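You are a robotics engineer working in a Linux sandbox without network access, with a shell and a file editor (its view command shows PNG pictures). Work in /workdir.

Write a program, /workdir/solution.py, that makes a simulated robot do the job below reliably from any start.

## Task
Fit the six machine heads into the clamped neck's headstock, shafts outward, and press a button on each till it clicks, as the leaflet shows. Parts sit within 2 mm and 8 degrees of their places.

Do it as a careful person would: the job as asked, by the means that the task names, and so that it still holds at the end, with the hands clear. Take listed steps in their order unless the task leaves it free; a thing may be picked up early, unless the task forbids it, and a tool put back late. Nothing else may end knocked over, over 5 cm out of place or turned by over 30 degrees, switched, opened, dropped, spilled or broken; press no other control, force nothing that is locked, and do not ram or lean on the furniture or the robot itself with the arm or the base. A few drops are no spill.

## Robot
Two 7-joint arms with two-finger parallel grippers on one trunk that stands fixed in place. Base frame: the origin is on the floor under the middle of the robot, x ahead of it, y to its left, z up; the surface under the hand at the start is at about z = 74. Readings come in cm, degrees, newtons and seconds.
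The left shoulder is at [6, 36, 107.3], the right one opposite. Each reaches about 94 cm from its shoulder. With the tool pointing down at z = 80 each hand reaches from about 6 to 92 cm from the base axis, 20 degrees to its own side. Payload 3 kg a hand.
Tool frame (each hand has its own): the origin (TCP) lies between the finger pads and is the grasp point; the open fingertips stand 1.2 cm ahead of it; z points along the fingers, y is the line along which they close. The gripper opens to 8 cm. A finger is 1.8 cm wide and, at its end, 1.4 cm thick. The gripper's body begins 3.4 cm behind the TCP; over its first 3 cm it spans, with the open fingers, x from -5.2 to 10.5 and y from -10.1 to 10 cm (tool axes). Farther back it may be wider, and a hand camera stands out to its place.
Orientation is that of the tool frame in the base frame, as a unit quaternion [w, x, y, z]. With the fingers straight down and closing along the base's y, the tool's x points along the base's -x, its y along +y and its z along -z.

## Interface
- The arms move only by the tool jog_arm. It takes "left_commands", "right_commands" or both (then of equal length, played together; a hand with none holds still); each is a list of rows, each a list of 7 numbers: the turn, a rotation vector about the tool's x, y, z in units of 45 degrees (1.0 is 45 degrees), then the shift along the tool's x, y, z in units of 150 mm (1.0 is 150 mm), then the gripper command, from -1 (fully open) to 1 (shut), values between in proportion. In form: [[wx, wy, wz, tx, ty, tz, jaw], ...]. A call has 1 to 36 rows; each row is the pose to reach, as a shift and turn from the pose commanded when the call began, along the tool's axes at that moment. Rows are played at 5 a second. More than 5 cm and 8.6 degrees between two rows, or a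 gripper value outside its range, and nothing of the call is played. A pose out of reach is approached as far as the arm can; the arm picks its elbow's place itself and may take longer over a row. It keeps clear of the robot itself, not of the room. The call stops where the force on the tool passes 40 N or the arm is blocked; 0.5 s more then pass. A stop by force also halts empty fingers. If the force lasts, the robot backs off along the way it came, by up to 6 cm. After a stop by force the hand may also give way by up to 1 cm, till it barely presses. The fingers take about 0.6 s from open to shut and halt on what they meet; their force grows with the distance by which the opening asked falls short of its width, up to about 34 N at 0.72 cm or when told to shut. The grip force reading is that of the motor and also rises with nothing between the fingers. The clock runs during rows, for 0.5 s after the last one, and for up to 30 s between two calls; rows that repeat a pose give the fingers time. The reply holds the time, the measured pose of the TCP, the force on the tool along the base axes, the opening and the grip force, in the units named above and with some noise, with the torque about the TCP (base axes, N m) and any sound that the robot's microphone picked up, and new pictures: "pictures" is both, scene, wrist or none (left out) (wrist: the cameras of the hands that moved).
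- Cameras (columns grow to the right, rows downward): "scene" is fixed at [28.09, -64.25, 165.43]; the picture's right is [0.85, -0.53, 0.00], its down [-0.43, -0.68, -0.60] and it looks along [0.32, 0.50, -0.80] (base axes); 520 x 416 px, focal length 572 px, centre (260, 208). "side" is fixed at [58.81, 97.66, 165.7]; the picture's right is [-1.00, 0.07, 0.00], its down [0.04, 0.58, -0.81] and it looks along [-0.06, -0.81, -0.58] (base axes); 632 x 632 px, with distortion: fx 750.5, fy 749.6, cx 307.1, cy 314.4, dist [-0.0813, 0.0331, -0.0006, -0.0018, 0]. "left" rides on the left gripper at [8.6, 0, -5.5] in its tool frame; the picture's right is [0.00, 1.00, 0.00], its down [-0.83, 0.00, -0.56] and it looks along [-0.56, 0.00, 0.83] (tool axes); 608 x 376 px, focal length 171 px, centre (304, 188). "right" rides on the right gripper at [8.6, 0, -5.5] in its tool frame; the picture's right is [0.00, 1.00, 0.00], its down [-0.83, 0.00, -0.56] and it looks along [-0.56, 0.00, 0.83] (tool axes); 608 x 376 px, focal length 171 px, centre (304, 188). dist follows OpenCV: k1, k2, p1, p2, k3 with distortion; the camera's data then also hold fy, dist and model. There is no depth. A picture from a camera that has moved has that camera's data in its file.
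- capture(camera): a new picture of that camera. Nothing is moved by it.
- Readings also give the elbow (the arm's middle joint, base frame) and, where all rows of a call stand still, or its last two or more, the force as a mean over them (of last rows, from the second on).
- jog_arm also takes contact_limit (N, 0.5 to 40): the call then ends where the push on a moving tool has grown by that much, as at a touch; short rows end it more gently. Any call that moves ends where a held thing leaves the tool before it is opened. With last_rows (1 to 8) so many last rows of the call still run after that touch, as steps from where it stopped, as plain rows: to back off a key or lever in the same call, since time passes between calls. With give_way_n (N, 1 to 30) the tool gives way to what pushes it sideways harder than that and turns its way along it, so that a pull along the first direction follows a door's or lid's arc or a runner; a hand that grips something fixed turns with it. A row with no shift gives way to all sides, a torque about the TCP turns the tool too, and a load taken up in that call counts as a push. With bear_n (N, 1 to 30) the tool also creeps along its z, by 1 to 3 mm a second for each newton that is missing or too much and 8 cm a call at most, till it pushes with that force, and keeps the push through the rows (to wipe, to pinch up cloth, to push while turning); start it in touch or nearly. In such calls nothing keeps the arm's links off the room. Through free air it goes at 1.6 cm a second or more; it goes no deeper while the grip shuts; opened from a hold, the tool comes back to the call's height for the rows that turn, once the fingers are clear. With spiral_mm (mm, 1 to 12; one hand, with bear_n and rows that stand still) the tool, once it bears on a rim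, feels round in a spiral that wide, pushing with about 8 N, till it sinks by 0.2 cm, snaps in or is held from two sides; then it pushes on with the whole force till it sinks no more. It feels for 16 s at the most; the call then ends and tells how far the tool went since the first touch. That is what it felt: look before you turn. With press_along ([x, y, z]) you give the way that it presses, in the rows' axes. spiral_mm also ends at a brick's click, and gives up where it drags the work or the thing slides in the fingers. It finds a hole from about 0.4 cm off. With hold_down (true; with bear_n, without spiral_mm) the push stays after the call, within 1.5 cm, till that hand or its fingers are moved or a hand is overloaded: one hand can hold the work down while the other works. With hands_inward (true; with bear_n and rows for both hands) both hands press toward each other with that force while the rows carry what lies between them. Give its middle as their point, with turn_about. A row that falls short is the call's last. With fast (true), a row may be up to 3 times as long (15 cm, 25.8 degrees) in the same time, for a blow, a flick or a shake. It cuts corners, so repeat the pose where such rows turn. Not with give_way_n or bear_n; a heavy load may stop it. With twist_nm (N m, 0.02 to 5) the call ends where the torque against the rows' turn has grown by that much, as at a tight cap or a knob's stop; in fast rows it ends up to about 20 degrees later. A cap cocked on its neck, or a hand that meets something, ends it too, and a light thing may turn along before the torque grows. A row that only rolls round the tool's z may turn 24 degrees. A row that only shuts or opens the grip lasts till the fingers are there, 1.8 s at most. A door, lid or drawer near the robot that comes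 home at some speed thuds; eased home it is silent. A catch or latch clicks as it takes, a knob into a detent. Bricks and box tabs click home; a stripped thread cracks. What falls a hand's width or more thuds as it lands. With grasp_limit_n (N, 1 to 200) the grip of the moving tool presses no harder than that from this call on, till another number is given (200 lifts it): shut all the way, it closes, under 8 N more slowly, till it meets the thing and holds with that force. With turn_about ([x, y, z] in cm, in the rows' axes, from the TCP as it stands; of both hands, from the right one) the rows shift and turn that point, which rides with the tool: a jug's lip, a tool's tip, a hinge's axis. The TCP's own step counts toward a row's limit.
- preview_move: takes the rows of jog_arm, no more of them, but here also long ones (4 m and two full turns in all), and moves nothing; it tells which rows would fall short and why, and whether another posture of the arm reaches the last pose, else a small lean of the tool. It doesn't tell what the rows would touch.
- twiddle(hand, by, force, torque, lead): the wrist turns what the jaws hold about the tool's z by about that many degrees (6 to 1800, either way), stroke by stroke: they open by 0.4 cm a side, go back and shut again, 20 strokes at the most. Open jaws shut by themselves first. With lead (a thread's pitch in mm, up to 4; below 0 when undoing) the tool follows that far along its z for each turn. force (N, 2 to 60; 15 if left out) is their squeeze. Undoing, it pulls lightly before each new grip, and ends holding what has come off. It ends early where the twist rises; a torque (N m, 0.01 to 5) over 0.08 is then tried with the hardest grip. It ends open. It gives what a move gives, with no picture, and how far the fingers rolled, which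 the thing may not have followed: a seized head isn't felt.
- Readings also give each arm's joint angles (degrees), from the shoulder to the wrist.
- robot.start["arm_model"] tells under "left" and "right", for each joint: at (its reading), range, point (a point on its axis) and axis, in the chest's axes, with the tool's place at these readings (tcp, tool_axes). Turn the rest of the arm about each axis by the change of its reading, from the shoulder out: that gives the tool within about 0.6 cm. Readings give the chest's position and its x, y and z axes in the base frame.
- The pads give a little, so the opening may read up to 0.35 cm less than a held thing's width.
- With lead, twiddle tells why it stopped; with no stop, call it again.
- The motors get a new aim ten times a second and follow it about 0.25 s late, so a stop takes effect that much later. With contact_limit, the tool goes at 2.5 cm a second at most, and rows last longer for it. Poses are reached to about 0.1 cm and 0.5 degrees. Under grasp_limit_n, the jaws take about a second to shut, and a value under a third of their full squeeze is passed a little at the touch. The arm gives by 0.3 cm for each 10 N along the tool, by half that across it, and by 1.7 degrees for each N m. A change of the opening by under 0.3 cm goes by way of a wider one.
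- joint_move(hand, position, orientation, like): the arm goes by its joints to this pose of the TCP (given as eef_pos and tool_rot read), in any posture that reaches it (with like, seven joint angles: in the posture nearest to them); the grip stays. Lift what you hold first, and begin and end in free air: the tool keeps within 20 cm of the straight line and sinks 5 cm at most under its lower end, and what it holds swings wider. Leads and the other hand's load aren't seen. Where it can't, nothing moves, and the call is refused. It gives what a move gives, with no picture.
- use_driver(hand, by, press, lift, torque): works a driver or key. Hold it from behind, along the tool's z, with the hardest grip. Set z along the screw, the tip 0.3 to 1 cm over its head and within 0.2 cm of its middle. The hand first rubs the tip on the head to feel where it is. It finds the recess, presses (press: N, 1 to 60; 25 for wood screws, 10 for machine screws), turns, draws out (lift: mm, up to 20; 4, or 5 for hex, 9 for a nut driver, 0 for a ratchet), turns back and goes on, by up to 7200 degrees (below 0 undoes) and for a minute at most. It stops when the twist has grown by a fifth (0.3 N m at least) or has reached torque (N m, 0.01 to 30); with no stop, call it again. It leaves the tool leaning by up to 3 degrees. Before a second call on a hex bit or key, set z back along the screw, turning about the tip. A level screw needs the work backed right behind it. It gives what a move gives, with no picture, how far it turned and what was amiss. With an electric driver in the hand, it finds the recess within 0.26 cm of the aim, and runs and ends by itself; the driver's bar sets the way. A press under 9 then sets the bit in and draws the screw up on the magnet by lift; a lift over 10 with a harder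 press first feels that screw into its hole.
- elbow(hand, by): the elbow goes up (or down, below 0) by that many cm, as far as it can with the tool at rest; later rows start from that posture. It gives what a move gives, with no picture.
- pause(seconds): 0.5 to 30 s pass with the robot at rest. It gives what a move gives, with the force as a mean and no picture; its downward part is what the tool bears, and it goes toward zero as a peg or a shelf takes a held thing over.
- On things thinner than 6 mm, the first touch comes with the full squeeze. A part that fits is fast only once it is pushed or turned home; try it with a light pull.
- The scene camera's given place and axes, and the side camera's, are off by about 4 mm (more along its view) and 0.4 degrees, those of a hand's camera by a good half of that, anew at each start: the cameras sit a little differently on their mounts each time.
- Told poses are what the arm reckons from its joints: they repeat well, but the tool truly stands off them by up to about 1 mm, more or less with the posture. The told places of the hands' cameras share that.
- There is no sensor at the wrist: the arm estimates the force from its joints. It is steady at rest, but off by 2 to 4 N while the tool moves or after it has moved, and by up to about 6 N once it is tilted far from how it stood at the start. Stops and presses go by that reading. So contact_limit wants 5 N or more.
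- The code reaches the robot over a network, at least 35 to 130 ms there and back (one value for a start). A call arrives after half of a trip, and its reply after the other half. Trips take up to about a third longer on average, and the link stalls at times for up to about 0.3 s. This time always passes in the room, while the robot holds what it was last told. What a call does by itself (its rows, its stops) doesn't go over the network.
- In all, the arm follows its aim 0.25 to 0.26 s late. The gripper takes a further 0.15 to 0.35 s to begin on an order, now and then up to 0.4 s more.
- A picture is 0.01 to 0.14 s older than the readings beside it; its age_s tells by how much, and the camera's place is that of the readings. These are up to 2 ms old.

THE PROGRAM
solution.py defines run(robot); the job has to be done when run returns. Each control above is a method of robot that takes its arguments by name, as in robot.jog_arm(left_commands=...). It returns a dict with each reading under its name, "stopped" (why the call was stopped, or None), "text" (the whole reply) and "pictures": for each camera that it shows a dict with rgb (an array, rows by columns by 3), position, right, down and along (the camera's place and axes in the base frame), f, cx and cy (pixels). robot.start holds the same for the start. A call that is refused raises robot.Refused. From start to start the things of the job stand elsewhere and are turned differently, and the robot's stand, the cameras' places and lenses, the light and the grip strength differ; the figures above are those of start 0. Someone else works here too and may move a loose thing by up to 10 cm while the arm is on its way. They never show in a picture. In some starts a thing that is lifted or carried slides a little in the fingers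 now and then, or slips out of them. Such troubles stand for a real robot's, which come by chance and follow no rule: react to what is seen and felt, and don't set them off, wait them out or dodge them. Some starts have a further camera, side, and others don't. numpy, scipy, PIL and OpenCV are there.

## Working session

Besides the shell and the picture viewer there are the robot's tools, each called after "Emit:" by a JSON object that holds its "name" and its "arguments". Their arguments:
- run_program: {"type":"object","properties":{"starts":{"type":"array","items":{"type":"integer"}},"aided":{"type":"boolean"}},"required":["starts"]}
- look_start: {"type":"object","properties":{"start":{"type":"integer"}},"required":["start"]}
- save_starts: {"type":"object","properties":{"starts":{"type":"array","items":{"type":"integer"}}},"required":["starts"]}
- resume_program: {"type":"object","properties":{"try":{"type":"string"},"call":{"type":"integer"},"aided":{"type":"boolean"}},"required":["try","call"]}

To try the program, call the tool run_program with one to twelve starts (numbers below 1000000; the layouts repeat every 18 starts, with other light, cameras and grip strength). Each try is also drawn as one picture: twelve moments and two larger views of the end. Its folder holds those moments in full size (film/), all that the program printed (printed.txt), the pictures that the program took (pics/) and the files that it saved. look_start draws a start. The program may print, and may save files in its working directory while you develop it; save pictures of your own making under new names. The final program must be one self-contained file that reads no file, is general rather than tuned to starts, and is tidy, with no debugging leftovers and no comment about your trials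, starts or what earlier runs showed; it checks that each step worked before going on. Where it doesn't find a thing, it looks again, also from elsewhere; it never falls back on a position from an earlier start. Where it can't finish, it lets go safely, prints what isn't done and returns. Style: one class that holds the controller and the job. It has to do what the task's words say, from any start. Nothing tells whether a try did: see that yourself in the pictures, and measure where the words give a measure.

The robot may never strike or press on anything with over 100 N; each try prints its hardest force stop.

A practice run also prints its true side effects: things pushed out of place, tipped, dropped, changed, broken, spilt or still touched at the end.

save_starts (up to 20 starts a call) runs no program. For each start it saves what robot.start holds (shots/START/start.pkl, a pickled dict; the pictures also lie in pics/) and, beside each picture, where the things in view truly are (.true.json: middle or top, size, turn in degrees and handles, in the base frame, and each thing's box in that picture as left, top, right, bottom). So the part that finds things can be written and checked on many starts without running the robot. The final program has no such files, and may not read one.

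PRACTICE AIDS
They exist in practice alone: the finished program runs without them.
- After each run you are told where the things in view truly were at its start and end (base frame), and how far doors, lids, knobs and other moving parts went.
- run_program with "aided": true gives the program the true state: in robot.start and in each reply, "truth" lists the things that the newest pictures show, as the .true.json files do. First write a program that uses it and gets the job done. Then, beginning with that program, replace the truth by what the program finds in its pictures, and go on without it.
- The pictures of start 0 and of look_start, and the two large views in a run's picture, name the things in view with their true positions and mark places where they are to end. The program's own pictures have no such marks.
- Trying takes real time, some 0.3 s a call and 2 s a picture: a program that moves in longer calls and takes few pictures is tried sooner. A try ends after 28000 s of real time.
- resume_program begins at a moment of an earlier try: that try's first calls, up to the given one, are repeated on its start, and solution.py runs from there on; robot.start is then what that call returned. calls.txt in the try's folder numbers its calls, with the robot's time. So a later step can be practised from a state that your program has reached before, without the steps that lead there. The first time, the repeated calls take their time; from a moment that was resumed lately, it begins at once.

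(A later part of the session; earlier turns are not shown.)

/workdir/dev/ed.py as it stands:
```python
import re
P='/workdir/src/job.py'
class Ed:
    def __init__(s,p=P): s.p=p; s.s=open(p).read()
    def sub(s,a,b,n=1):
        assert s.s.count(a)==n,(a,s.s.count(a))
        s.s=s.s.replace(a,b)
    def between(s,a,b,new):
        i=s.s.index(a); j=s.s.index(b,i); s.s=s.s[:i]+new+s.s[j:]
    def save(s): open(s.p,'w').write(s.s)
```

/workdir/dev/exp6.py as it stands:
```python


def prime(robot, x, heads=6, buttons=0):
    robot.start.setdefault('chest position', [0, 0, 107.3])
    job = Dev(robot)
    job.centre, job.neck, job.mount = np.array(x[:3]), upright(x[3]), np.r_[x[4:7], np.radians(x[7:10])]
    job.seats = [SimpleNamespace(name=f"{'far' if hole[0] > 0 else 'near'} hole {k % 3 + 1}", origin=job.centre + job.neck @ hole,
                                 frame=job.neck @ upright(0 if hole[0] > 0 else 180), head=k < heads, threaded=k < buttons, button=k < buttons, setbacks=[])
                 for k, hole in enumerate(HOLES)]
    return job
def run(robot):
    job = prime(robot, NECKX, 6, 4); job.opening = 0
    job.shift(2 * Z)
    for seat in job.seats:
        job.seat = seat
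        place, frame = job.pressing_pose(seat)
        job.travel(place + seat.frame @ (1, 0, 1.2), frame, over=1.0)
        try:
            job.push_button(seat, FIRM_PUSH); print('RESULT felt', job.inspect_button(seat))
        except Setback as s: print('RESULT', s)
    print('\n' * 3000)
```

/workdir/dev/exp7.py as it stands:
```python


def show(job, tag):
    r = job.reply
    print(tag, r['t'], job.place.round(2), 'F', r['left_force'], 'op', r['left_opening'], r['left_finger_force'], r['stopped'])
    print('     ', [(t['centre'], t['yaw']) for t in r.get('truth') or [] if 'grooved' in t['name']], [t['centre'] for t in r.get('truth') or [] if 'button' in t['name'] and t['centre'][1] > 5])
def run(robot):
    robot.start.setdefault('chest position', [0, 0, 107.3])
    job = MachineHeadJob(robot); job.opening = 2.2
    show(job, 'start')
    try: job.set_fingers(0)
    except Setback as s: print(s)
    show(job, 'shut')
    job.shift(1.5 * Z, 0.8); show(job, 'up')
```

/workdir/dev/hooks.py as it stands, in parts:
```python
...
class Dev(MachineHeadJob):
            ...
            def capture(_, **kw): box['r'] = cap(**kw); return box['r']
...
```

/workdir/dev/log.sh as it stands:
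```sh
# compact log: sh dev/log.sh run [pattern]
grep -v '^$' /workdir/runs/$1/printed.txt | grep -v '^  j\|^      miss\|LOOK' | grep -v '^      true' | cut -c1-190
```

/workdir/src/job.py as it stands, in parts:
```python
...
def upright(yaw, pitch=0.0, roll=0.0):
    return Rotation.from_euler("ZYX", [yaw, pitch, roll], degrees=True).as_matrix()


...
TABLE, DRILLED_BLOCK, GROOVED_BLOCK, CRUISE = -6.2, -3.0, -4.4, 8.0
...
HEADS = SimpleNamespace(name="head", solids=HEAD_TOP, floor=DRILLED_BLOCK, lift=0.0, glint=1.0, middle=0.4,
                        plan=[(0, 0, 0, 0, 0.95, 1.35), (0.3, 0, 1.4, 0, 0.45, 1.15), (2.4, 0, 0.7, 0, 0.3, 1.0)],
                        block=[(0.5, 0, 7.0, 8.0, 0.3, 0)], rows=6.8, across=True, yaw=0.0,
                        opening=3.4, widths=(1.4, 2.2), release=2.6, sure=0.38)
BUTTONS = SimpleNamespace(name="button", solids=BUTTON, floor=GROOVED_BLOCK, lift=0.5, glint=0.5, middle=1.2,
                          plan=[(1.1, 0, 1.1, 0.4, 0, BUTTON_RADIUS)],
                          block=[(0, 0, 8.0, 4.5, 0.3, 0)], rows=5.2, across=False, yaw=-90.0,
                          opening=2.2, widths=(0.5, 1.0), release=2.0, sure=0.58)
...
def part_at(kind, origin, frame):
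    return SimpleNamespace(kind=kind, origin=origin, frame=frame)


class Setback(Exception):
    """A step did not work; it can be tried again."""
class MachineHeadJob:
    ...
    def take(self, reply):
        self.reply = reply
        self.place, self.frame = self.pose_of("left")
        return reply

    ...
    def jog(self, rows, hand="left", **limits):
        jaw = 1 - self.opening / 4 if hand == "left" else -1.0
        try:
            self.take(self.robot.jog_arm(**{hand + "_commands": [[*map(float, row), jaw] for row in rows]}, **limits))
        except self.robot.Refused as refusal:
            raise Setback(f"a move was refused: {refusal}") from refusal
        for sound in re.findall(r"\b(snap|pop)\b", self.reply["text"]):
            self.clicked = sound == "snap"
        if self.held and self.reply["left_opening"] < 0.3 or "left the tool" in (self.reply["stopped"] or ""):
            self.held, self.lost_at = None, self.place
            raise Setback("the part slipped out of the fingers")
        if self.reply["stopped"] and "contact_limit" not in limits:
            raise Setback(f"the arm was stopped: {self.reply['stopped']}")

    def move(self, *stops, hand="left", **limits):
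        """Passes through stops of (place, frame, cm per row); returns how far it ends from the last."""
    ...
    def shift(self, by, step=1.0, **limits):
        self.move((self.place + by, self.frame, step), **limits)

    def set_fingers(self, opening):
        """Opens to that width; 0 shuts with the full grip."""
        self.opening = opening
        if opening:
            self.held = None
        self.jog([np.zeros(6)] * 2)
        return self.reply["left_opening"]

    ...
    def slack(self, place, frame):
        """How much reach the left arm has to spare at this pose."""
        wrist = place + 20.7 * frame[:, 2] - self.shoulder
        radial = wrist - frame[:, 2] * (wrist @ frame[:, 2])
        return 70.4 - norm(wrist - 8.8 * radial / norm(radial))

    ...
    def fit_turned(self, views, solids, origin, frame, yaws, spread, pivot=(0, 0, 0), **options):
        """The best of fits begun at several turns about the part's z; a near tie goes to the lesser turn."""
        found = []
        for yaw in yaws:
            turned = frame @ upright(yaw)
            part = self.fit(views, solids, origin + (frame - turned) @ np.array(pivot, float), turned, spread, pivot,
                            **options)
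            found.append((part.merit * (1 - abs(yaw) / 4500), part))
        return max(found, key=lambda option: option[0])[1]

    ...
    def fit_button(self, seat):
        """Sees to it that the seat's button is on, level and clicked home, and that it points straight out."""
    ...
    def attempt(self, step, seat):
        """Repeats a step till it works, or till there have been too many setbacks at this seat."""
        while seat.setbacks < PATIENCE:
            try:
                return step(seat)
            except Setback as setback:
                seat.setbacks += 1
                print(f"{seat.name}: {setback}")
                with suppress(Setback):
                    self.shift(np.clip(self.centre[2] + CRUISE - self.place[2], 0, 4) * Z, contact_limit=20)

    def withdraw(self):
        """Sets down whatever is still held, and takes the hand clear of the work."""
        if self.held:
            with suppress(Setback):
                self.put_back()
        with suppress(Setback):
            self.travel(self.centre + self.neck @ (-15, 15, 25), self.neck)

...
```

Emit:
{"name": "resume_program", "arguments": {"try": "031_start44", "call": 149, "aided": true}}

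```text
start 44: the program ran to its end; ended at 260 s after 2 calls; force stops 1, the hardest at 40 N; side effects: mh key1 is still touched; picture: runs/032_start44/film.png
truly, at the start (base frame, cm): machine head middle [46.3, 20.5, 76.6], turned -84.0 degrees; machine head middle [46.8, 15.3, 76.6], turned -84.0 degrees; machine head middle [47.4, 10.1, 76.6], turned -84.0 degrees; machine head middle [53.0, 21.2, 76.6], turned -84.0 degrees; machine head middle [53.6, 16.1, 76.6], turned -84.0 degrees; machine head middle [54.2, 10.9, 76.6], turned -84.0 degrees; tuning button middle [72.6, 27.3, 76.3], turned -118.0 degrees; tuning button middle [70.2, 22.7, 76.3], turned -118.0 degrees; tuning button middle [67.8, 18.1, 76.3], turned -118.0 degrees; tuning button middle [77.3, 24.9, 76.3], turned -118.0 degrees; tuning button middle [74.8, 20.3, 76.3], turned -118.0 degrees; tuning button middle [72.4, 15.7, 76.3], turned -118.0 degrees; drilled walnut block middle [50.3, 15.7, 75.6], turned -84.0 degrees; grooved walnut block middle [72.5, 21.5, 74.9], turned -118.0 degrees
truly, at the end (base frame, cm): machine head middle [68.9, -6.0, 79.6], turned -90.0 degrees; machine head middle [68.9, -2.0, 79.6], turned -90.0 degrees; machine head middle [68.9, 2.0, 79.6], turned -90.0 degrees; machine head middle [62.5, -6.0, 79.6], turned 90.0 degrees; machine head middle [62.5, -2.0, 79.6], turned 90.0 degrees; machine head middle [62.5, 2.0, 79.6], turned 90.0 degrees; tuning button middle [73.3, 27.0, 76.3], turned -126.0 degrees; tuning button middle [70.3, 22.8, 77.7], turned -42.0 degrees; tuning button middle [71.4, -6.0, 80.9], turned 90.0 degrees; tuning button middle [77.7, 24.2, 76.3], turned -164.0 degrees; tuning button middle [74.7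, 19.9, 76.3], turned -126.0 degrees; tuning button middle [71.7, 15.5, 76.3], turned -126.0 degrees; grooved walnut block middle [72.5, 21.2, 74.9], turned -125.0 degrees; drilled walnut block middle [50.3, 15.7, 75.6], turned -84.0 degrees; leaflet middle [96.9, 1.9, 87.3], turned -86.0 degrees
start 257.7 [70.15 22.5  77.35] F [-1.7, 0.1, -0.3] op 2.2 0.2 None
      [([72.5, 21.5, 74.9], -118.0)] [[72.6, 27.3, 76.3], [70.2, 22.7, 76.3], [77.3, 24.9, 76.3], [74.8, 20.3, 76.3], [72.4, 15.7, 76.3]]
the arm was stopped: stopped in row 1 (left hand): the force on the tool passed its limit at 40 N (the readings are from after the stop); the commanded pose is now the measured one
shut 258.9 [70.1  22.52 77.39] F [-2.0, 1.0, 1.4] op 0.8 28.1 stopped in row 1 (left hand): the force on the tool passed its limit at 40 N (the readings are from after the stop); the commanded pose is now the measured one
      [([72.5, 21.3, 74.9], -123.0)] [[73.2, 27.1, 76.3], [70.3, 22.8, 76.3], [77.6, 24.3, 76.3], [74.7, 20.0, 76.3], [71.8, 15.5, 76.3]]
up 260.1 [70.04 22.54 78.85] F [0.4, 1.6, 1.2] op 0.8 27.9 None
      [([72.5, 21.2, 74.9], -125.0)] [[73.3, 27.0, 76.3], [70.3, 22.8, 77.8], [77.7, 24.2, 76.3], [74.7, 19.9, 76.3], [71.7, 15.5, 76.3]]
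```

```bash
cd /workdir && python - <<'EOF'
s=open('dev/exp7.py').read()
i=s.index('    try: job.set_fingers(0)')
s=s[:i]+'''    for op in (1.8, 1.45, 1.1, 0.75, 0.4, 0):
        try: job.set_fingers(op)
        except Setback as s: print(s)
        show(job, f'to {op}')
'''
open('dev/exp7.py','w').write(s)
EOF
cat src/job.py dev/exp7.py > solution.py
```

```text
(no output)
```

Emit:
{"name": "resume_program", "arguments": {"try": "031_start44", "call": 149, "aided": true}}

```text
start 44: the program ran to its end; ended at 267 s after 6 calls; force stops 0; side effects: mh key1 is still touched; picture: runs/033_start44/film.png
truly, at the start (base frame, cm): machine head middle [46.3, 20.5, 76.6], turned -84.0 degrees; machine head middle [46.8, 15.3, 76.6], turned -84.0 degrees; machine head middle [47.4, 10.1, 76.6], turned -84.0 degrees; machine head middle [53.0, 21.2, 76.6], turned -84.0 degrees; machine head middle [53.6, 16.1, 76.6], turned -84.0 degrees; machine head middle [54.2, 10.9, 76.6], turned -84.0 degrees; tuning button middle [72.6, 27.3, 76.3], turned -118.0 degrees; tuning button middle [70.2, 22.7, 76.3], turned -118.0 degrees; tuning button middle [67.8, 18.1, 76.3], turned -118.0 degrees; tuning button middle [77.3, 24.9, 76.3], turned -118.0 degrees; tuning button middle [74.8, 20.3, 76.3], turned -118.0 degrees; tuning button middle [72.4, 15.7, 76.3], turned -118.0 degrees; drilled walnut block middle [50.3, 15.7, 75.6], turned -84.0 degrees; grooved walnut block middle [72.5, 21.5, 74.9], turned -118.0 degrees
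truly, at the end (base frame, cm): machine head middle [68.9, -6.0, 79.6], turned -90.0 degrees; machine head middle [68.9, -2.0, 79.6], turned -90.0 degrees; machine head middle [68.9, 2.0, 79.6], turned -90.0 degrees; machine head middle [62.5, -6.0, 79.6], turned 90.0 degrees; machine head middle [62.5, -2.0, 79.6], turned 90.0 degrees; machine head middle [62.5, 2.0, 79.6], turned 90.0 degrees; tuning button middle [72.6, 27.3, 76.3], turned -118.0 degrees; tuning button middle [70.2, 22.7, 76.3], turned -29.0 degrees; tuning button middle [71.4, -6.0, 80.9], turned 90.0 degrees; tuning button middle [77.3, 24.9, 76.3], turned -118.0 degrees; tuning button middle [74.8, 20.3, 76.3], turned -118.0 degrees; tuning button middle [72.4, 15.7, 76.3], turned -118.0 degrees; grooved walnut block middle [72.5, 21.5, 74.9], turned -118.0 degrees; drilled walnut block middle [50.3, 15.7, 75.6], turned -84.0 degrees; leaflet middle [96.9, 1.9, 87.3], turned -86.0 degrees
start 257.7 [70.15 22.5  77.35] F [-1.7, 0.1, -0.3] op 2.2 0.2 None
      [([72.5, 21.5, 74.9], -118.0)] [[72.6, 27.3, 76.3], [70.2, 22.7, 76.3], [77.3, 24.9, 76.3], [74.8, 20.3, 76.3], [72.4, 15.7, 76.3]]
to 1.8 259.6 [70.12 22.49 77.37] F [-0.6, 0.9, 0.6] op 1.8 0.0 None
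      [([72.5, 21.5, 74.9], -118.0)] [[72.6, 27.3, 76.3], [70.2, 22.7, 76.3], [77.3, 24.9, 76.3], [74.8, 20.3, 76.3], [72.4, 15.7, 76.3]]
to 1.45 260.6 [70.12 22.49 77.37] F [-0.6, 0.6, 1.2] op 1.4 0.0 None
      [([72.5, 21.5, 74.9], -118.0)] [[72.6, 27.3, 76.3], [70.2, 22.7, 76.3], [77.3, 24.9, 76.3], [74.8, 20.3, 76.3], [72.4, 15.7, 76.3]]
to 1.1 262.2 [70.12 22.49 77.37] F [0.3, 0.9, 0.4] op 1.12 0.0 None
      [([72.5, 21.5, 74.9], -118.0)] [[72.6, 27.3, 76.3], [70.2, 22.7, 76.3], [77.3, 24.9, 76.3], [74.8, 20.3, 76.3], [72.4, 15.7, 76.3]]
the part slipped out of the fingers
to 0.75 264.0 [70.11 22.5  77.34] F [-1.7, 1.6, 0.7] op 2.16 0.0 stopped in row 2 (left hand): the held thing left the tool; the commanded pose is now the measured one
      [([72.5, 21.5, 74.9], -118.0)] [[72.6, 27.3, 76.3], [70.2, 22.7, 76.3], [77.3, 24.9, 76.3], [74.8, 20.3, 76.3], [72.4, 15.7, 76.3]]
to 0.4 265.5 [70.12 22.48 77.35] F [-2.9, 1.1, 1.1] op 0.76 16.7 None
      [([72.5, 21.5, 74.9], -118.0)] [[72.6, 27.3, 76.3], [70.2, 22.7, 76.3], [77.3, 24.9, 76.3], [74.8, 20.3, 76.3], [72.4, 15.7, 76.3]]
to 0 266.5 [70.12 22.48 77.36] F [-2.5, 1.5, 1.3] op 0.76 28.5 None
      [([72.5, 21.5, 74.9], -118.0)] [[72.6, 27.3, 76.3], [70.2, 22.7, 76.3], [77.3, 24.9, 76.3], [74.8, 20.3, 76.3], [72.4, 15.7, 76.3]]
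```

```bash
cd /workdir && python - <<'EOF'
s=open('dev/exp7.py').read()
i=s.index('    for op in')
s=s[:i]+'''    job.take(robot.pause(seconds=3)); show(job, 'paused')
    for op in (0,):
        try: job.set_fingers(op)
        except Setback as s: print(s)
        show(job, f'to {op}')
'''
open('dev/exp7.py','w').write(s)
EOF
cat src/job.py dev/exp7.py > solution.py; for r in 019_start11 021_start3 029_start28 031_start44 031_start35 031_start37; do echo $r; grep 'FITT head_in_hand' runs/$r/printed.txt | sed 's/  */ /g' | cut -c30-110 | head -8; done
```

```text
019_start11
d 0.39 [-0.06 0. 0.26 0. 1.32 -5.43] [ 6.7 1.4 -0.1] | est-true [ 0.01 -0. -0.06]
d 0.46 [0.04 0. 0.3 0. 0.4 0.19] [ 0.6 0.2 -0.1] | est-true [-0.01 0.08 -0.06] ya
d 0.50 [ 0.07 0. 0.27 0. 0.2 -1.18] [-0.7 -0. 0.1] | est-true [ 0.02 0.04 -0.05] 
d 0.32 [ 0.06 0. 0.4 0. 2.83 -1.58] [-181.6 2.5 -0.4] | est-true [-0.06 -0.13 -0.
d 0.34 [ 0.07 0. 0.32 0. -0.54 -8. ] [-175.7 -0.3 -0.1] | est-true [ 0.02 -0. 0.0
d 0.35 [ 0.1 0. 0.27 0. -1.04 -8. ] [-175.7 -0.9 -0.1] | est-true [ 0.09 0.01 -0.
021_start3
d 0.49 [-0.02 0. 0.27 0. 0.93 0.38] [0.4 1.1 0. ] | est-true [0.06 0.01 0.13] yaw
d 0.42 [0.03 0. 0.32 0. 0.91 0.04] [-0.1 0.8 0. ] | est-true [0.13 0.02 0.06] yaw
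d 0.41 [0.01 0. 0.35 0. 1.3 1.39] [1.6 1.1 0.1] | est-true [ 0.07 -0. 0.07] yaw 1
d 0.36 [0.02 0. 0.3 0. 0.08 0.87] [-179. 0.4 0. ] | est-true [-0.06 0.04 0.07] ya
d 0.32 [0.04 0. 0.26 0. 0.2 1.14] [-178.6 0.1 -0.1] | est-true [0.07 0.05 0.03] y
d 0.32 [-0.01 0. 0.33 0. 1.17 0.5 ] [-179.5 1.2 -0.1] | est-true [-0.06 0.04 0.01
029_start28
d 0.46 [0.07 0. 0.28 0. 0.23 0.46] [0.3 0.1 0.1] 
d 0.39 [-0.09 0. 0.41 0. 0.18 6.48] [-5.9 0. 0.1] 
d 0.51 [0.09 0. 0.33 0. 0.27 0.71] [0.6 0.4 0. ] 
d 0.48 [0.03 0. 0.38 0. 0.57 0.4 ] [-179.8 0.6 0. ] 
d 0.46 [-0.02 0. 0.33 0. 0.21 0.57] [-179.8 0.2 0.3] 
d 0.46 [ 0.05 0. 0.3 0. -0.75 -0.34] [-180.6 -0.8 0.1] 
031_start44
d 0.46 [ 0.03 0. 0.32 0. 0.55 -0.14] [ 0.1 0.2 -0. ] 
d 0.47 [-0.01 0. 0.36 0. 0.54 0.94] [1.4 0.6 0.2] 
d 0.51 [0.03 0. 0.3 0. 0.57 0.66] [ 1.1 0.2 -0. ] 
d 0.53 [0.01 0. 0.42 0. 0.77 0.74] [-179.5 0.8 0. ] 
d 0.53 [-0.07 0. 0.39 0. 0.56 -2.87] [-170.8 0.8 0.1] 
d 0.54 [-0.05 0. 0.37 0. 0.52 -3.32] [-171.4 0.4 0.1] 
031_start35
d 0.52 [0.02 0. 0.25 0. 0.27 0.41] [0.1 0.1 0.2] 
d 0.51 [ 0.05 0. 0.26 0. -0.06 -0.23] [-0.1 -0.2 -0.2] 
d 0.54 [ 0.04 0. 0.27 0. 0.14 -0.69] [-0.8 0.2 0.2] 
d 0.50 [0.06 0. 0.4 0. 0.3 0.19] [-179.8 0.4 0. ] 
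d 0.51 [ 0.02 0. 0.24 0. -0.28 0.82] [-179. -0.3 0.3] 
d 0.45 [0.01 0. 0.32 0. 0.65 0.85] [-179.4 0.8 -0.3] 
031_start37
d 0.46 [ 0.06 0. 0.25 0. 0.04 -0.43] [-0.9 0.2 0.1] 
d 0.54 [ 0.05 0. 0.31 0. 0.39 -0.19] [-0.3 0.4 -0.5] 
d 0.52 [ 0.01 0. 0.27 0. 0.55 -4.2 ] [ 7.3 0.4 -0.2] 
d 0.52 [ 0.03 0. 0.29 0. -0.19 -0.14] [-180.5 0. 0.2] 
d 0.52 [0.02 0. 0.28 0. 0.2 0.53] [-179.7 0. 0.2] 
d 0.52 [ 0. 0. 0.21 0. -0.62 -0.09] [-180.4 -0.4 -0.2] 
```

Emit:
{"name": "resume_program", "arguments": {"try": "031_start44", "call": 149, "aided": true}}

```text
start 44: the program ran to its end; ended at 263 s after 2 calls; force stops 0; side effects: mh key1 is still touched; picture: runs/034_start44/film.png
truly, at the start (base frame, cm): machine head middle [46.3, 20.5, 76.6], turned -84.0 degrees; machine head middle [46.8, 15.3, 76.6], turned -84.0 degrees; machine head middle [47.4, 10.1, 76.6], turned -84.0 degrees; machine head middle [53.0, 21.2, 76.6], turned -84.0 degrees; machine head middle [53.6, 16.1, 76.6], turned -84.0 degrees; machine head middle [54.2, 10.9, 76.6], turned -84.0 degrees; tuning button middle [72.6, 27.3, 76.3], turned -118.0 degrees; tuning button middle [70.2, 22.7, 76.3], turned -118.0 degrees; tuning button middle [67.8, 18.1, 76.3], turned -118.0 degrees; tuning button middle [77.3, 24.9, 76.3], turned -118.0 degrees; tuning button middle [74.8, 20.3, 76.3], turned -118.0 degrees; tuning button middle [72.4, 15.7, 76.3], turned -118.0 degrees; drilled walnut block middle [50.3, 15.7, 75.6], turned -84.0 degrees; grooved walnut block middle [72.5, 21.5, 74.9], turned -118.0 degrees
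truly, at the end (base frame, cm): machine head middle [68.9, -6.0, 79.6], turned -90.0 degrees; machine head middle [68.9, -2.0, 79.6], turned -90.0 degrees; machine head middle [68.9, 2.0, 79.6], turned -90.0 degrees; machine head middle [62.5, -6.0, 79.6], turned 90.0 degrees; machine head middle [62.5, -2.0, 79.6], turned 90.0 degrees; machine head middle [62.5, 2.0, 79.6], turned 90.0 degrees; tuning button middle [72.6, 27.3, 76.3], turned -119.0 degrees; tuning button middle [70.3, 22.7, 76.3], turned -95.0 degrees; tuning button middle [71.4, -6.0, 80.9], turned 90.0 degrees; tuning button middle [77.3, 24.9, 76.3], turned -119.0 degrees; tuning button middle [74.8, 20.3, 76.3], turned -119.0 degrees; tuning button middle [72.4, 15.7, 76.3], turned -119.0 degrees; grooved walnut block middle [72.5, 21.5, 74.9], turned -118.0 degrees; drilled walnut block middle [50.3, 15.7, 75.6], turned -84.0 degrees; leaflet middle [96.9, 1.9, 87.3], turned -86.0 degrees
start 257.7 [70.15 22.5  77.35] F [-1.7, 0.1, -0.3] op 2.2 0.2 None
      [([72.5, 21.5, 74.9], -118.0)] [[72.6, 27.3, 76.3], [70.2, 22.7, 76.3], [77.3, 24.9, 76.3], [74.8, 20.3, 76.3], [72.4, 15.7, 76.3]]
paused 261.5 [70.14 22.51 77.35] F [-0.4, 0.6, 0.1] op 2.2 0.1 None
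      [([72.5, 21.5, 74.9], -118.0)] [[72.6, 27.3, 76.3], [70.2, 22.7, 76.3], [77.3, 24.9, 76.3], [74.8, 20.3, 76.3], [72.4, 15.7, 76.3]]
to 0 262.9 [70.13 22.51 77.35] F [-0.4, 0.6, -0.1] op 0.76 27.6 None
      [([72.5, 21.5, 74.9], -118.0)] [[72.6, 27.3, 76.3], [70.3, 22.7, 76.3], [77.3, 24.9, 76.3], [74.8, 20.3, 76.3], [72.4, 15.7, 76.3]]
```

```bash
cd /workdir/dev && python - <<'EOF'
from ed import Ed
e=Ed()
e.sub('''        if self.held and self.reply["left_opening"] < 0.3 or "left the tool" in (self.reply["stopped"] or ""):
''','''        if self.held and self.reply["left_opening"] < 0.3:
''')
e.sub('(1 - abs(yaw) / 4500)','(1 - abs(yaw) / 2250)')
e.sub('''                with suppress(Setback):
                    self.shift(np.clip(self.centre[2] + CRUISE - self.place[2], 0, 4) * Z, contact_limit=20)
''','''                with suppress(Setback):
                    self.back_off()

    def back_off(self):
        """Lifts the hand after a setback; a part that it has gripped but not yet taken stays where it is."""
        if not self.held and self.opening == 0 and self.reply["left_opening"] > 0.3:
            self.set_fingers(self.reply["left_opening"] + 0.8)
        self.shift(np.clip(self.centre[2] + CRUISE - self.place[2], 0, 4) * Z, contact_limit=20)
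''')
e.save()
EOF
cd /workdir; sed -i 's/setbacks=\[\]/setbacks=0/' dev/exp6.py; grep -h '^NECK\|^SURVEY' runs/031_start44/printed.txt | head -3
python - <<'EOF'
s=open('/workdir/dev/exp6.py').read()
s=s[:s.index('def run(robot)')]
s+='''def run(robot):
    job = prime(robot, NECKX, 6, 1); job.opening = 2.2
    job.blocks = {'head': part_at(HEADS, np.array(HB[:3]), upright(HB[3])), 'button': part_at(BUTTONS, np.array(BB[:3]), upright(BB[3]))}
    first = [True]
    def step(seat):
        if first: first.clear(); job.set_fingers(0); print('NO STOP'); raise Setback('none')
        job.fit_button(seat)
    job.attempt(step, job.seats[1])
    for seat in job.seats[2:]: job.attempt(job.fit_button, seat)
    job.withdraw()
    print('END', [(int(s.head), int(s.button)) for s in job.seats], 't', job.reply['t'])
    print('\\n' * 3000)
'''
open('/workdir/dev/exp8.py','w').write(s)
EOF
```

```text
NECK [65.68 -2.   80.19  0.21] [-0.09 -0.25  0.01] [-0.11  0.05 -0.09] [0.48] 0.15
SURVEY head block [49.69 15.51 77.19] 7 [[45.3, 20.2], [45.9, 15.1], [46.5, 9.9], [52.0, 21.0], [52.6, 15.9], [53.3, 10.7]]
SURVEY button block [72.61 21.43 75.79] -116 [[68.6, 19.1], [70.8, 23.7], [73.2, 28.3], [73.2, 16.7], [75.5, 21.3], [77.3, 25.7]]
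```

```bash
cd /workdir && (cat src/job.py dev/hooks.py; echo 'NECKX=[65.68,-2.0,80.19,0.21,-0.09,-0.25,0.01,-0.11,0.05,-0.09]; HB=[49.69,15.51,77.19,7]; BB=[72.61,21.43,75.79,-116]'; cat dev/exp8.py) > solution.py; python -c "import solution"; rm -rf __pycache__
```

```text
(no output)
```

Emit:
{"name": "resume_program", "arguments": {"try": "031_start44", "call": 149}}

```text
start 44: the program ran to its end; ended at 654 s after 230 calls; force stops 1, the hardest at 40 N; side effects: none; picture: runs/035_start44/film.png
truly, at the start (base frame, cm): machine head middle [46.3, 20.5, 76.6], turned -84.0 degrees; machine head middle [46.8, 15.3, 76.6], turned -84.0 degrees; machine head middle [47.4, 10.1, 76.6], turned -84.0 degrees; machine head middle [53.0, 21.2, 76.6], turned -84.0 degrees; machine head middle [53.6, 16.1, 76.6], turned -84.0 degrees; machine head middle [54.2, 10.9, 76.6], turned -84.0 degrees; tuning button middle [72.6, 27.3, 76.3], turned -118.0 degrees; tuning button middle [70.2, 22.7, 76.3], turned -118.0 degrees; tuning button middle [67.8, 18.1, 76.3], turned -118.0 degrees; tuning button middle [77.3, 24.9, 76.3], turned -118.0 degrees; tuning button middle [74.8, 20.3, 76.3], turned -118.0 degrees; tuning button middle [72.4, 15.7, 76.3], turned -118.0 degrees; drilled walnut block middle [50.3, 15.7, 75.6], turned -84.0 degrees; grooved walnut block middle [72.5, 21.5, 74.9], turned -118.0 degrees
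truly, at the end (base frame, cm): machine head middle [68.9, -6.0, 79.6], turned -90.0 degrees; machine head middle [68.9, -2.0, 79.6], turned -90.0 degrees; machine head middle [68.9, 2.0, 79.6], turned -90.0 degrees; machine head middle [62.5, -6.0, 79.6], turned 90.0 degrees; machine head middle [62.5, -2.0, 79.6], turned 90.0 degrees; machine head middle [62.5, 2.0, 79.6], turned 90.0 degrees; tuning button middle [71.4, -2.0, 80.9], turned 90.0 degrees; tuning button middle [86.0, 16.8, 75.0], turned -110.0 degrees; tuning button middle [71.4, -6.0, 80.9], turned 90.0 degrees; tuning button middle [60.0, -2.1, 80.9], turned 90.0 degrees; tuning button middle [60.0, -6.0, 80.9], turned 90.0 degrees; tuning button middle [71.4, 2.0, 80.9], turned 90.0 degrees; drilled walnut block middle [50.3, 15.7, 75.6], turned -84.0 degrees; grooved walnut block middle [72.9, 21.1, 74.9], turned -124.0 degrees
```

```bash
cd /workdir && grep -v '^$' runs/035_start44/printed.txt | head -12 | sed 's/  */ /g' | cut -c1-220; sh dev/log.sh 035_start44 | grep -v '^  FIT\|FLIP\|SHAFT' | cut -c1-260 | head -70; grep -c 'thud' runs/035_start44/printed.txt
```

```text
STEP step far hole 2 call 0
 j1 t259 set_fingers<step n2 [70.1 22.52 77.39] [-117.1 0.2 0.4] F [-2. 0.3 1.3] op 0.8 28.1 stopped in row 1 (left hand): the force on the tool passed its limit at 40 N (the readings are from after the stop); the comman
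far hole 2: the arm was stopped: stopped in row 1 (left hand): the force on the tool passed its limit at 40 N (the readings are from after the stop); the commanded pose is now the measured one
 j2 t260 set_fingers<back_off n2 [70.08 22.54 77.41] [-117.1 0.2 0.3] F [-1. 1.4 1.5] op 1.6 0.0 ['stops so far: 1, the hardest at 40 N']
 j3 t263 shift<back_off n6 [70.06 22.54 81.4 ] [-117. 0.2 0.4] F [-2.6 0.3 0.7] op 1.6 0.1 ['stops so far: 1, the hardest at 40 N']
 miss [-0.02 0. -0.01]
 j4 t268 travel<sightings n24 [ 65.62 25.22 101.18] [ 0.2 -0.1 -0. ] F [-2.4 0.4 -0.2] op 1.6 0.1 ['stops so far: 1, the hardest at 40 N']
 miss [ 0.04 -0.03 -0.01]
 LOOK v001_sightings call 5
 j6 t270 travel<sightings n8 [ 65.59 14.75 101.11] [0.2 0. 0. ] F [-0.5 1. 0.4] op 1.6 0.1 ['stops so far: 1, the hardest at 40 N']
 miss [-0.03 0. -0.08]
 LOOK v002_sightings call 7
STEP step far hole 2 call 0
far hole 2: the arm was stopped: stopped in row 1 (left hand): the force on the tool passed its limit at 40 N (the readings are from after the stop); the commanded pose is now the measured o
SIGHT [[62.1, 5.6, 75.4], [72.2, 15.1, 76.6], [73.6, 26.7, 76.8], [75.0, 19.7, 77.0], [78.2, 23.9, 76.5], [91.9, -20.5, 77.4]]
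SIGHT [[61.9, 5.7, 75.6], [72.5, 15.2, 76.6], [73.4, 26.7, 77.0], [75.1, 19.8, 76.9], [77.7, 23.8, 77.3], [91.6, -20.5, 76.3]]
SIGHT [[62.1, 5.6, 75.4], [69.2, 5.6, 75.4], [72.1, 15.2, 76.7], [73.7, 26.7, 76.4], [75.2, 19.7, 76.4], [78.0, 23.9, 76.8], [84.5, 21.3, 77.7], [90.6, -18.6, 78.9]]
SIGHT [[62.1, 5.6, 75.4], [69.3, 5.6, 75.5], [72.2, 15.2, 76.9], [73.8, 26.7, 76.8], [75.1, 19.8, 76.9], [78.1, 23.9, 76.9], [86.1, 21.6, 75.8], [91.9, -20.6, 77.6]]
SIGHT [[72.0, 15.1, 76.8], [73.3, 26.5, 76.8], [75.5, 19.8, 76.3], [77.7, 23.7, 77.2]]
SURVEY button block [72.61 21.43 75.79] -116 [[74.2, 27.7], [72.8, 16.1], [75.6, 20.7], [78.8, 24.9]]
STEP fit_button far hole 3 call 49
STEP fit_button near hole 1 call 79
STEP fit_button near hole 2 call 105
STEP fit_button near hole 3 call 133
SIGHT [[62.1, 5.6, 75.5], [86.2, 21.4, 75.5], [90.1, -18.2, 79.1]]
SIGHT [[61.9, 5.6, 75.5], [89.8, -18.4, 78.0]]
SIGHT [[62.1, 5.5, 75.3], [69.2, 5.6, 75.4], [85.4, 21.3, 76.3], [91.3, -19.5, 78.3]]
SIGHT [[62.2, 5.5, 75.3], [69.4, 5.6, 75.4], [86.4, 21.5, 75.5], [90.8, -18.7, 78.6]]
SIGHT [[86.7, 21.8, 75.7], [90.8, -19.4, 77.4]]
SURVEY button block [72.61 21.43 75.79] -116 []
SIGHT [[86.7, 22.1, 75.5]]
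EXAMINE button [21.11 24.   -4.72] call 158
  STRAYFIT False 0.42 [21.1  23.55 -6.37] [-135.  -50.   55.] 
SIGHT [[68.5, -24.5, 83.5], [88.7, 23.6, 73.8], [90.2, 23.4, 78.4]]
EXAMINE button [  2.72 -22.47   3.32] call 168
  STRAYFIT True 0.56 [  2.86 -22.22   2.3 ] [-240.  -22.  140.] 
near hole 3: a button lies where the hand cannot get at it
SIGHT [[62.0, 5.6, 75.5], [86.7, 21.5, 75.2], [90.9, -19.1, 78.5]]
SIGHT [[62.0, 5.6, 75.4]]
SIGHT [[62.1, 5.5, 75.3], [69.2, 5.6, 75.4], [85.4, 21.6, 76.6], [91.0, -19.4, 78.2], [89.5, 22.2, 80.5]]
SIGHT [[62.1, 5.6, 75.4], [69.3, 5.7, 75.5], [86.4, 21.4, 75.5], [92.3, -21.3, 77.3]]
SIGHT []
SURVEY button block [72.61 21.43 75.79] -116 []
SIGHT [[85.7, 21.3, 76.0]]
EXAMINE button [20.12 23.19 -4.19] call 199
  STRAYFIT False 0.51 [21.12 23.63 -6.27] [-133.  -44.   55.] 
SIGHT []
SIGHT [[86.5, 21.6, 75.5]]
SIGHT [[62.1, 5.6, 75.5], [69.3, 5.7, 75.5], [86.1, 21.5, 75.7], [90.7, -18.7, 78.8]]
SIGHT [[61.9, 5.6, 75.5], [91.4, -20.3, 76.5]]
SIGHT []
SIGHT []
near hole 3: no fallen button can be had
END [(1, 1), (1, 1), (1, 1), (1, 1), (1, 1), (1, 0)] t 654.5
1
```

View /workdir/runs/035_start44/film.png

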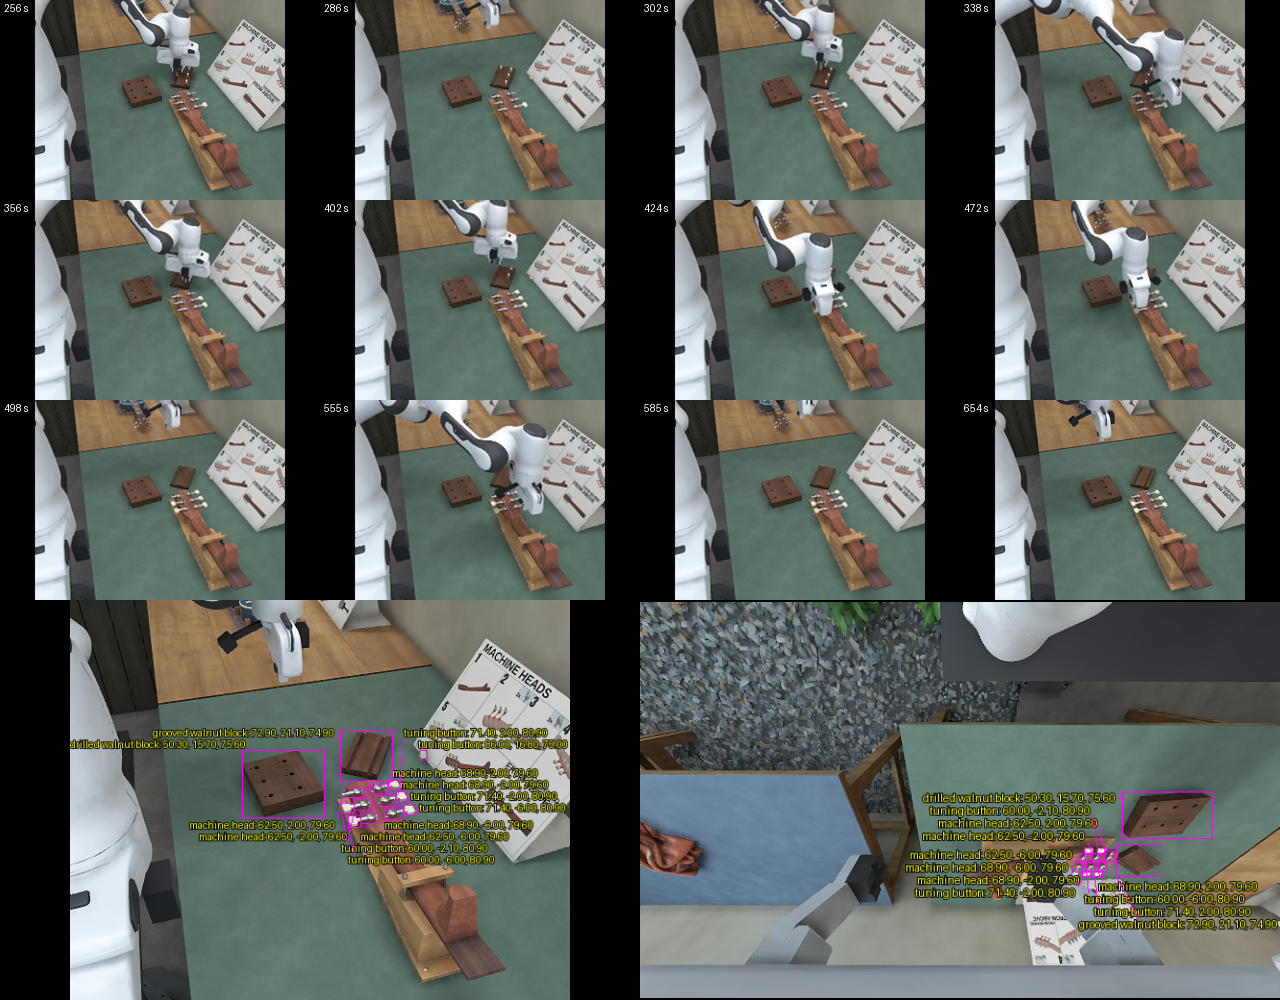

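```bash
cd /workdir && grep 'thud' runs/035_start44/printed.txt | sed 's/  */ /g' | cut -c1-400; grep 'thud' runs/031_start44/printed.txt | sed 's/  */ /g' | cut -c1-200;  ls runs/035_start44/film | head -20; ls runs/035_start44/pics | head -5; cat dev/mont.py | head -30
```

```text
 j8 t273 travel<sightings n9 [ 55.59 25.23 101.3 ] [0.2 0. 0. ] F [-1.9 1. 0.8] op 1.6 0.1 ['heard: thud', 'stops so far: 1, the hardest at 40 N']
 j172 t296 travel<close_look n24 [67.85 30.93 83.93] [-126. 0.1 -0.1] F [-3.2 2. -0.2] op 2.24 0.2 ['heard: thud', 'stops so far: 1, the hardest at 40 N']
00_256s.png
01_286s.png
02_302s.png
03_338s.png
04_356s.png
05_402s.png
06_424s.png
07_472s.png
08_498s.png
09_555s.png
10_585s.png
11_654s.png
188_left.json
188_left.png
191_left.json
191_left.png
193_left.json
import sys,pickle
from PIL import Image, ImageDraw
def load(f):
    if f.endswith('.pkl'): return Image.fromarray(pickle.load(open(f,'rb'))['rgb'])
    return Image.open(f).convert('RGB')
def mont(files,out,cols=2,scale=1.0,crop=None):
    ims=[load(f) for f in files]
    if crop: ims=[i.crop(crop) for i in ims]
    ims=[i.resize((int(i.width*scale),int(i.height*scale)),Image.LANCZOS) for i in ims]
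    w=max(i.width for i in ims);h=max(i.height for i in ims)
    W=Image.new('RGB',(w*cols,h*((len(ims)+cols-1)//cols)))
    for k,i in enumerate(ims):
        ImageDraw.Draw(i).text((3,3),files[k].split('/')[-1],fill=(255,255,0))
        W.paste(i,((k%cols)*w,(k//cols)*h))
    W.save(out)
if __name__=='__main__':
    out,cols,scale,crop=sys.argv[1],int(sys.argv[2]),float(sys.argv[3]),sys.argv[4]
    mont(sys.argv[5:],out,cols,scale,None if crop=='-' else tuple(map(int,crop.split(','))))
```

```bash
cd /workdir && python dev/mont.py view/a.png 2 2.5 184,200,424,376 runs/035_start44/v001_sightings.pkl runs/035_start44/v002_sightings.pkl runs/035_start44/v003_sightings.pkl runs/031_start44/v042_sightings.pkl
```

```text
(no output)
```

View /workdir/view/a.png

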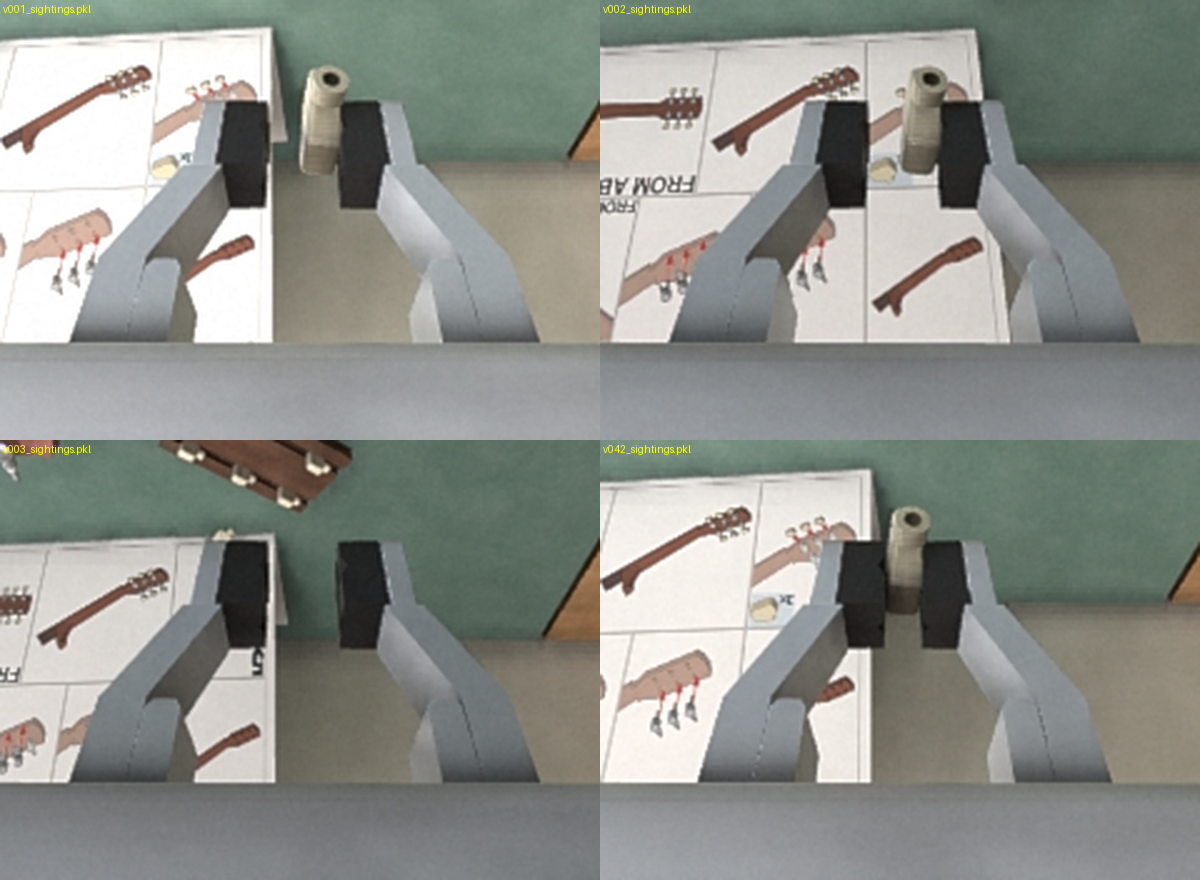

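```bash
cd /workdir/dev && python - <<'EOF'
from ed import Ed
e=Ed()
e.sub('''        if not widths[0] < self.set_fingers(0) < widths[1]:
            self.set_fingers(opening)
''','''        with suppress(Setback):  # after a jolt, too, the opening tells whether the part is held
            self.set_fingers(0)
        if not widths[0] < self.reply["left_opening"] < widths[1]:
            self.set_fingers(opening)
''')
e.sub('''        self.jog([np.zeros(6)] * 2)
        return self.reply["left_opening"]
''','''        self.jog([np.zeros(6)] * 2)
''')
e.save()
EOF
cd /workdir; grep -n 'set_fingers' src/job.py; grep -n 'grasp_limit' dev/job_029.py
cat > dev/exp9.py <<'EOF'


import time as _time, collections as _co
def run(robot):
    job = MachineHeadJob(robot); job.opening = 2.2
    rng = np.random.default_rng(int(robot.start['right_eef_pos'][0] * 1000) % 9999)
    job.move((np.array([24.0, -46.0, 113.0]), upright(0), 4.0), hand="right")
    job.move((np.array([62.0, 16.0, 100.0]), upright(0), 4.0))
    def state(r):
        tr = r.get('truth') or []
        return next(t for t in tr if 'grooved' in t['name']), [t for t in tr if 'button' in t['name']]
    blk, bs = state(robot.capture(camera='left'))
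    job.move((np.r_[blk['centre'][:2], 84.0], upright(blk['yaw']), 4.0))
    count, events = _co.Counter(), _co.Counter()
    for rnd in range(ROUNDS):
        job.move((np.r_[blk['centre'][:2], 88.0], upright(blk['yaw']), 4.0))
        blk, bs = state(robot.capture(camera='left'))
        F = upright(blk['yaw'])
        good = [i for i, b in enumerate(bs) if abs(b['centre'][2] - 76.3) < .06 and abs(abs(((np.array(b['centre']) - blk['centre']) @ F)[1]) - 2.6) < .25
                and job.slack(np.array(b['centre']) + Z, F) > 0]
        if not good: break
        i = good[rnd % len(good)]
        job.move((np.array(bs[i]['centre']) + 4 * Z, F, 3.0))
        for k in range(25):
            blk, bs = state(job.reply); c = np.array(bs[i]['centre'])
            if abs(c[2] - 76.3) > .06: break
            pitch, soft = VARIANTS[rng.integers(len(VARIANTS))]
            off = rng.normal(size=5) * (.1, .07, .06, 1.5, .3)
            frame = upright(blk['yaw'] + off[3], pitch, off[4])
            place = c + upright(blk['yaw']) @ (0.28 + off[0], off[1], 0.45 + off[2] + (0.1 if pitch else 0)) + 0.6 * frame[:, 2]
            try:
                job.move((place, frame, 0.6))
                blk, bs = state(job.reply); stop = None
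                try:
                    if soft: job.set_fingers(soft)
                    job.set_fingers(0)
                except Setback as s: stop = str(s)[45:90]
                op = job.reply['left_opening']
                blk2, bs2 = state(job.reply)
                count[pitch, soft] += 1
                moved = max(norm(np.array(a['centre']) - b['centre']) for a, b in zip(bs + [blk], bs2 + [blk2]))
                if stop or abs(blk2['yaw'] - blk['yaw']) > 2.5 or moved > .4:
                    events[pitch, soft] += 1
                    print('EVENT', rnd, k, pitch, soft, off.round(2), 'yaw', blk2['yaw'] - blk['yaw'], 'moved', round(moved, 2), op, stop)
                job.set_fingers(2.2)
            except Setback as s:
                print('other', str(s)[:90]); job.opening = 2.2; break
        job.shift(3 * Z)
    print('COUNT', dict(count), 'EVENTS', dict(events))
    print('\n' * 3000)
EOF
(cat src/job.py; echo 'ROUNDS=20; VARIANTS=[(0,0),(0,0),(0,0.45),(7,0)]'; cat dev/exp9.py) > solution.py; python -c "import solution"; rm -rf __pycache__
```

```text
191:    def set_fingers(self, opening):
676:            self.set_fingers(0)
678:            self.set_fingers(opening)
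682:        self.set_fingers(max(self.held.kind.release, self.reply["left_opening"] + 0.4))
791:        self.set_fingers(self.reply["left_opening"] + 1.5)
851:            self.set_fingers(HEADS.release)
1008:            self.set_fingers(self.reply["left_opening"] + 0.8)
195:        self.jog([np.zeros(6)] * 2, grasp_limit_n=force)
```

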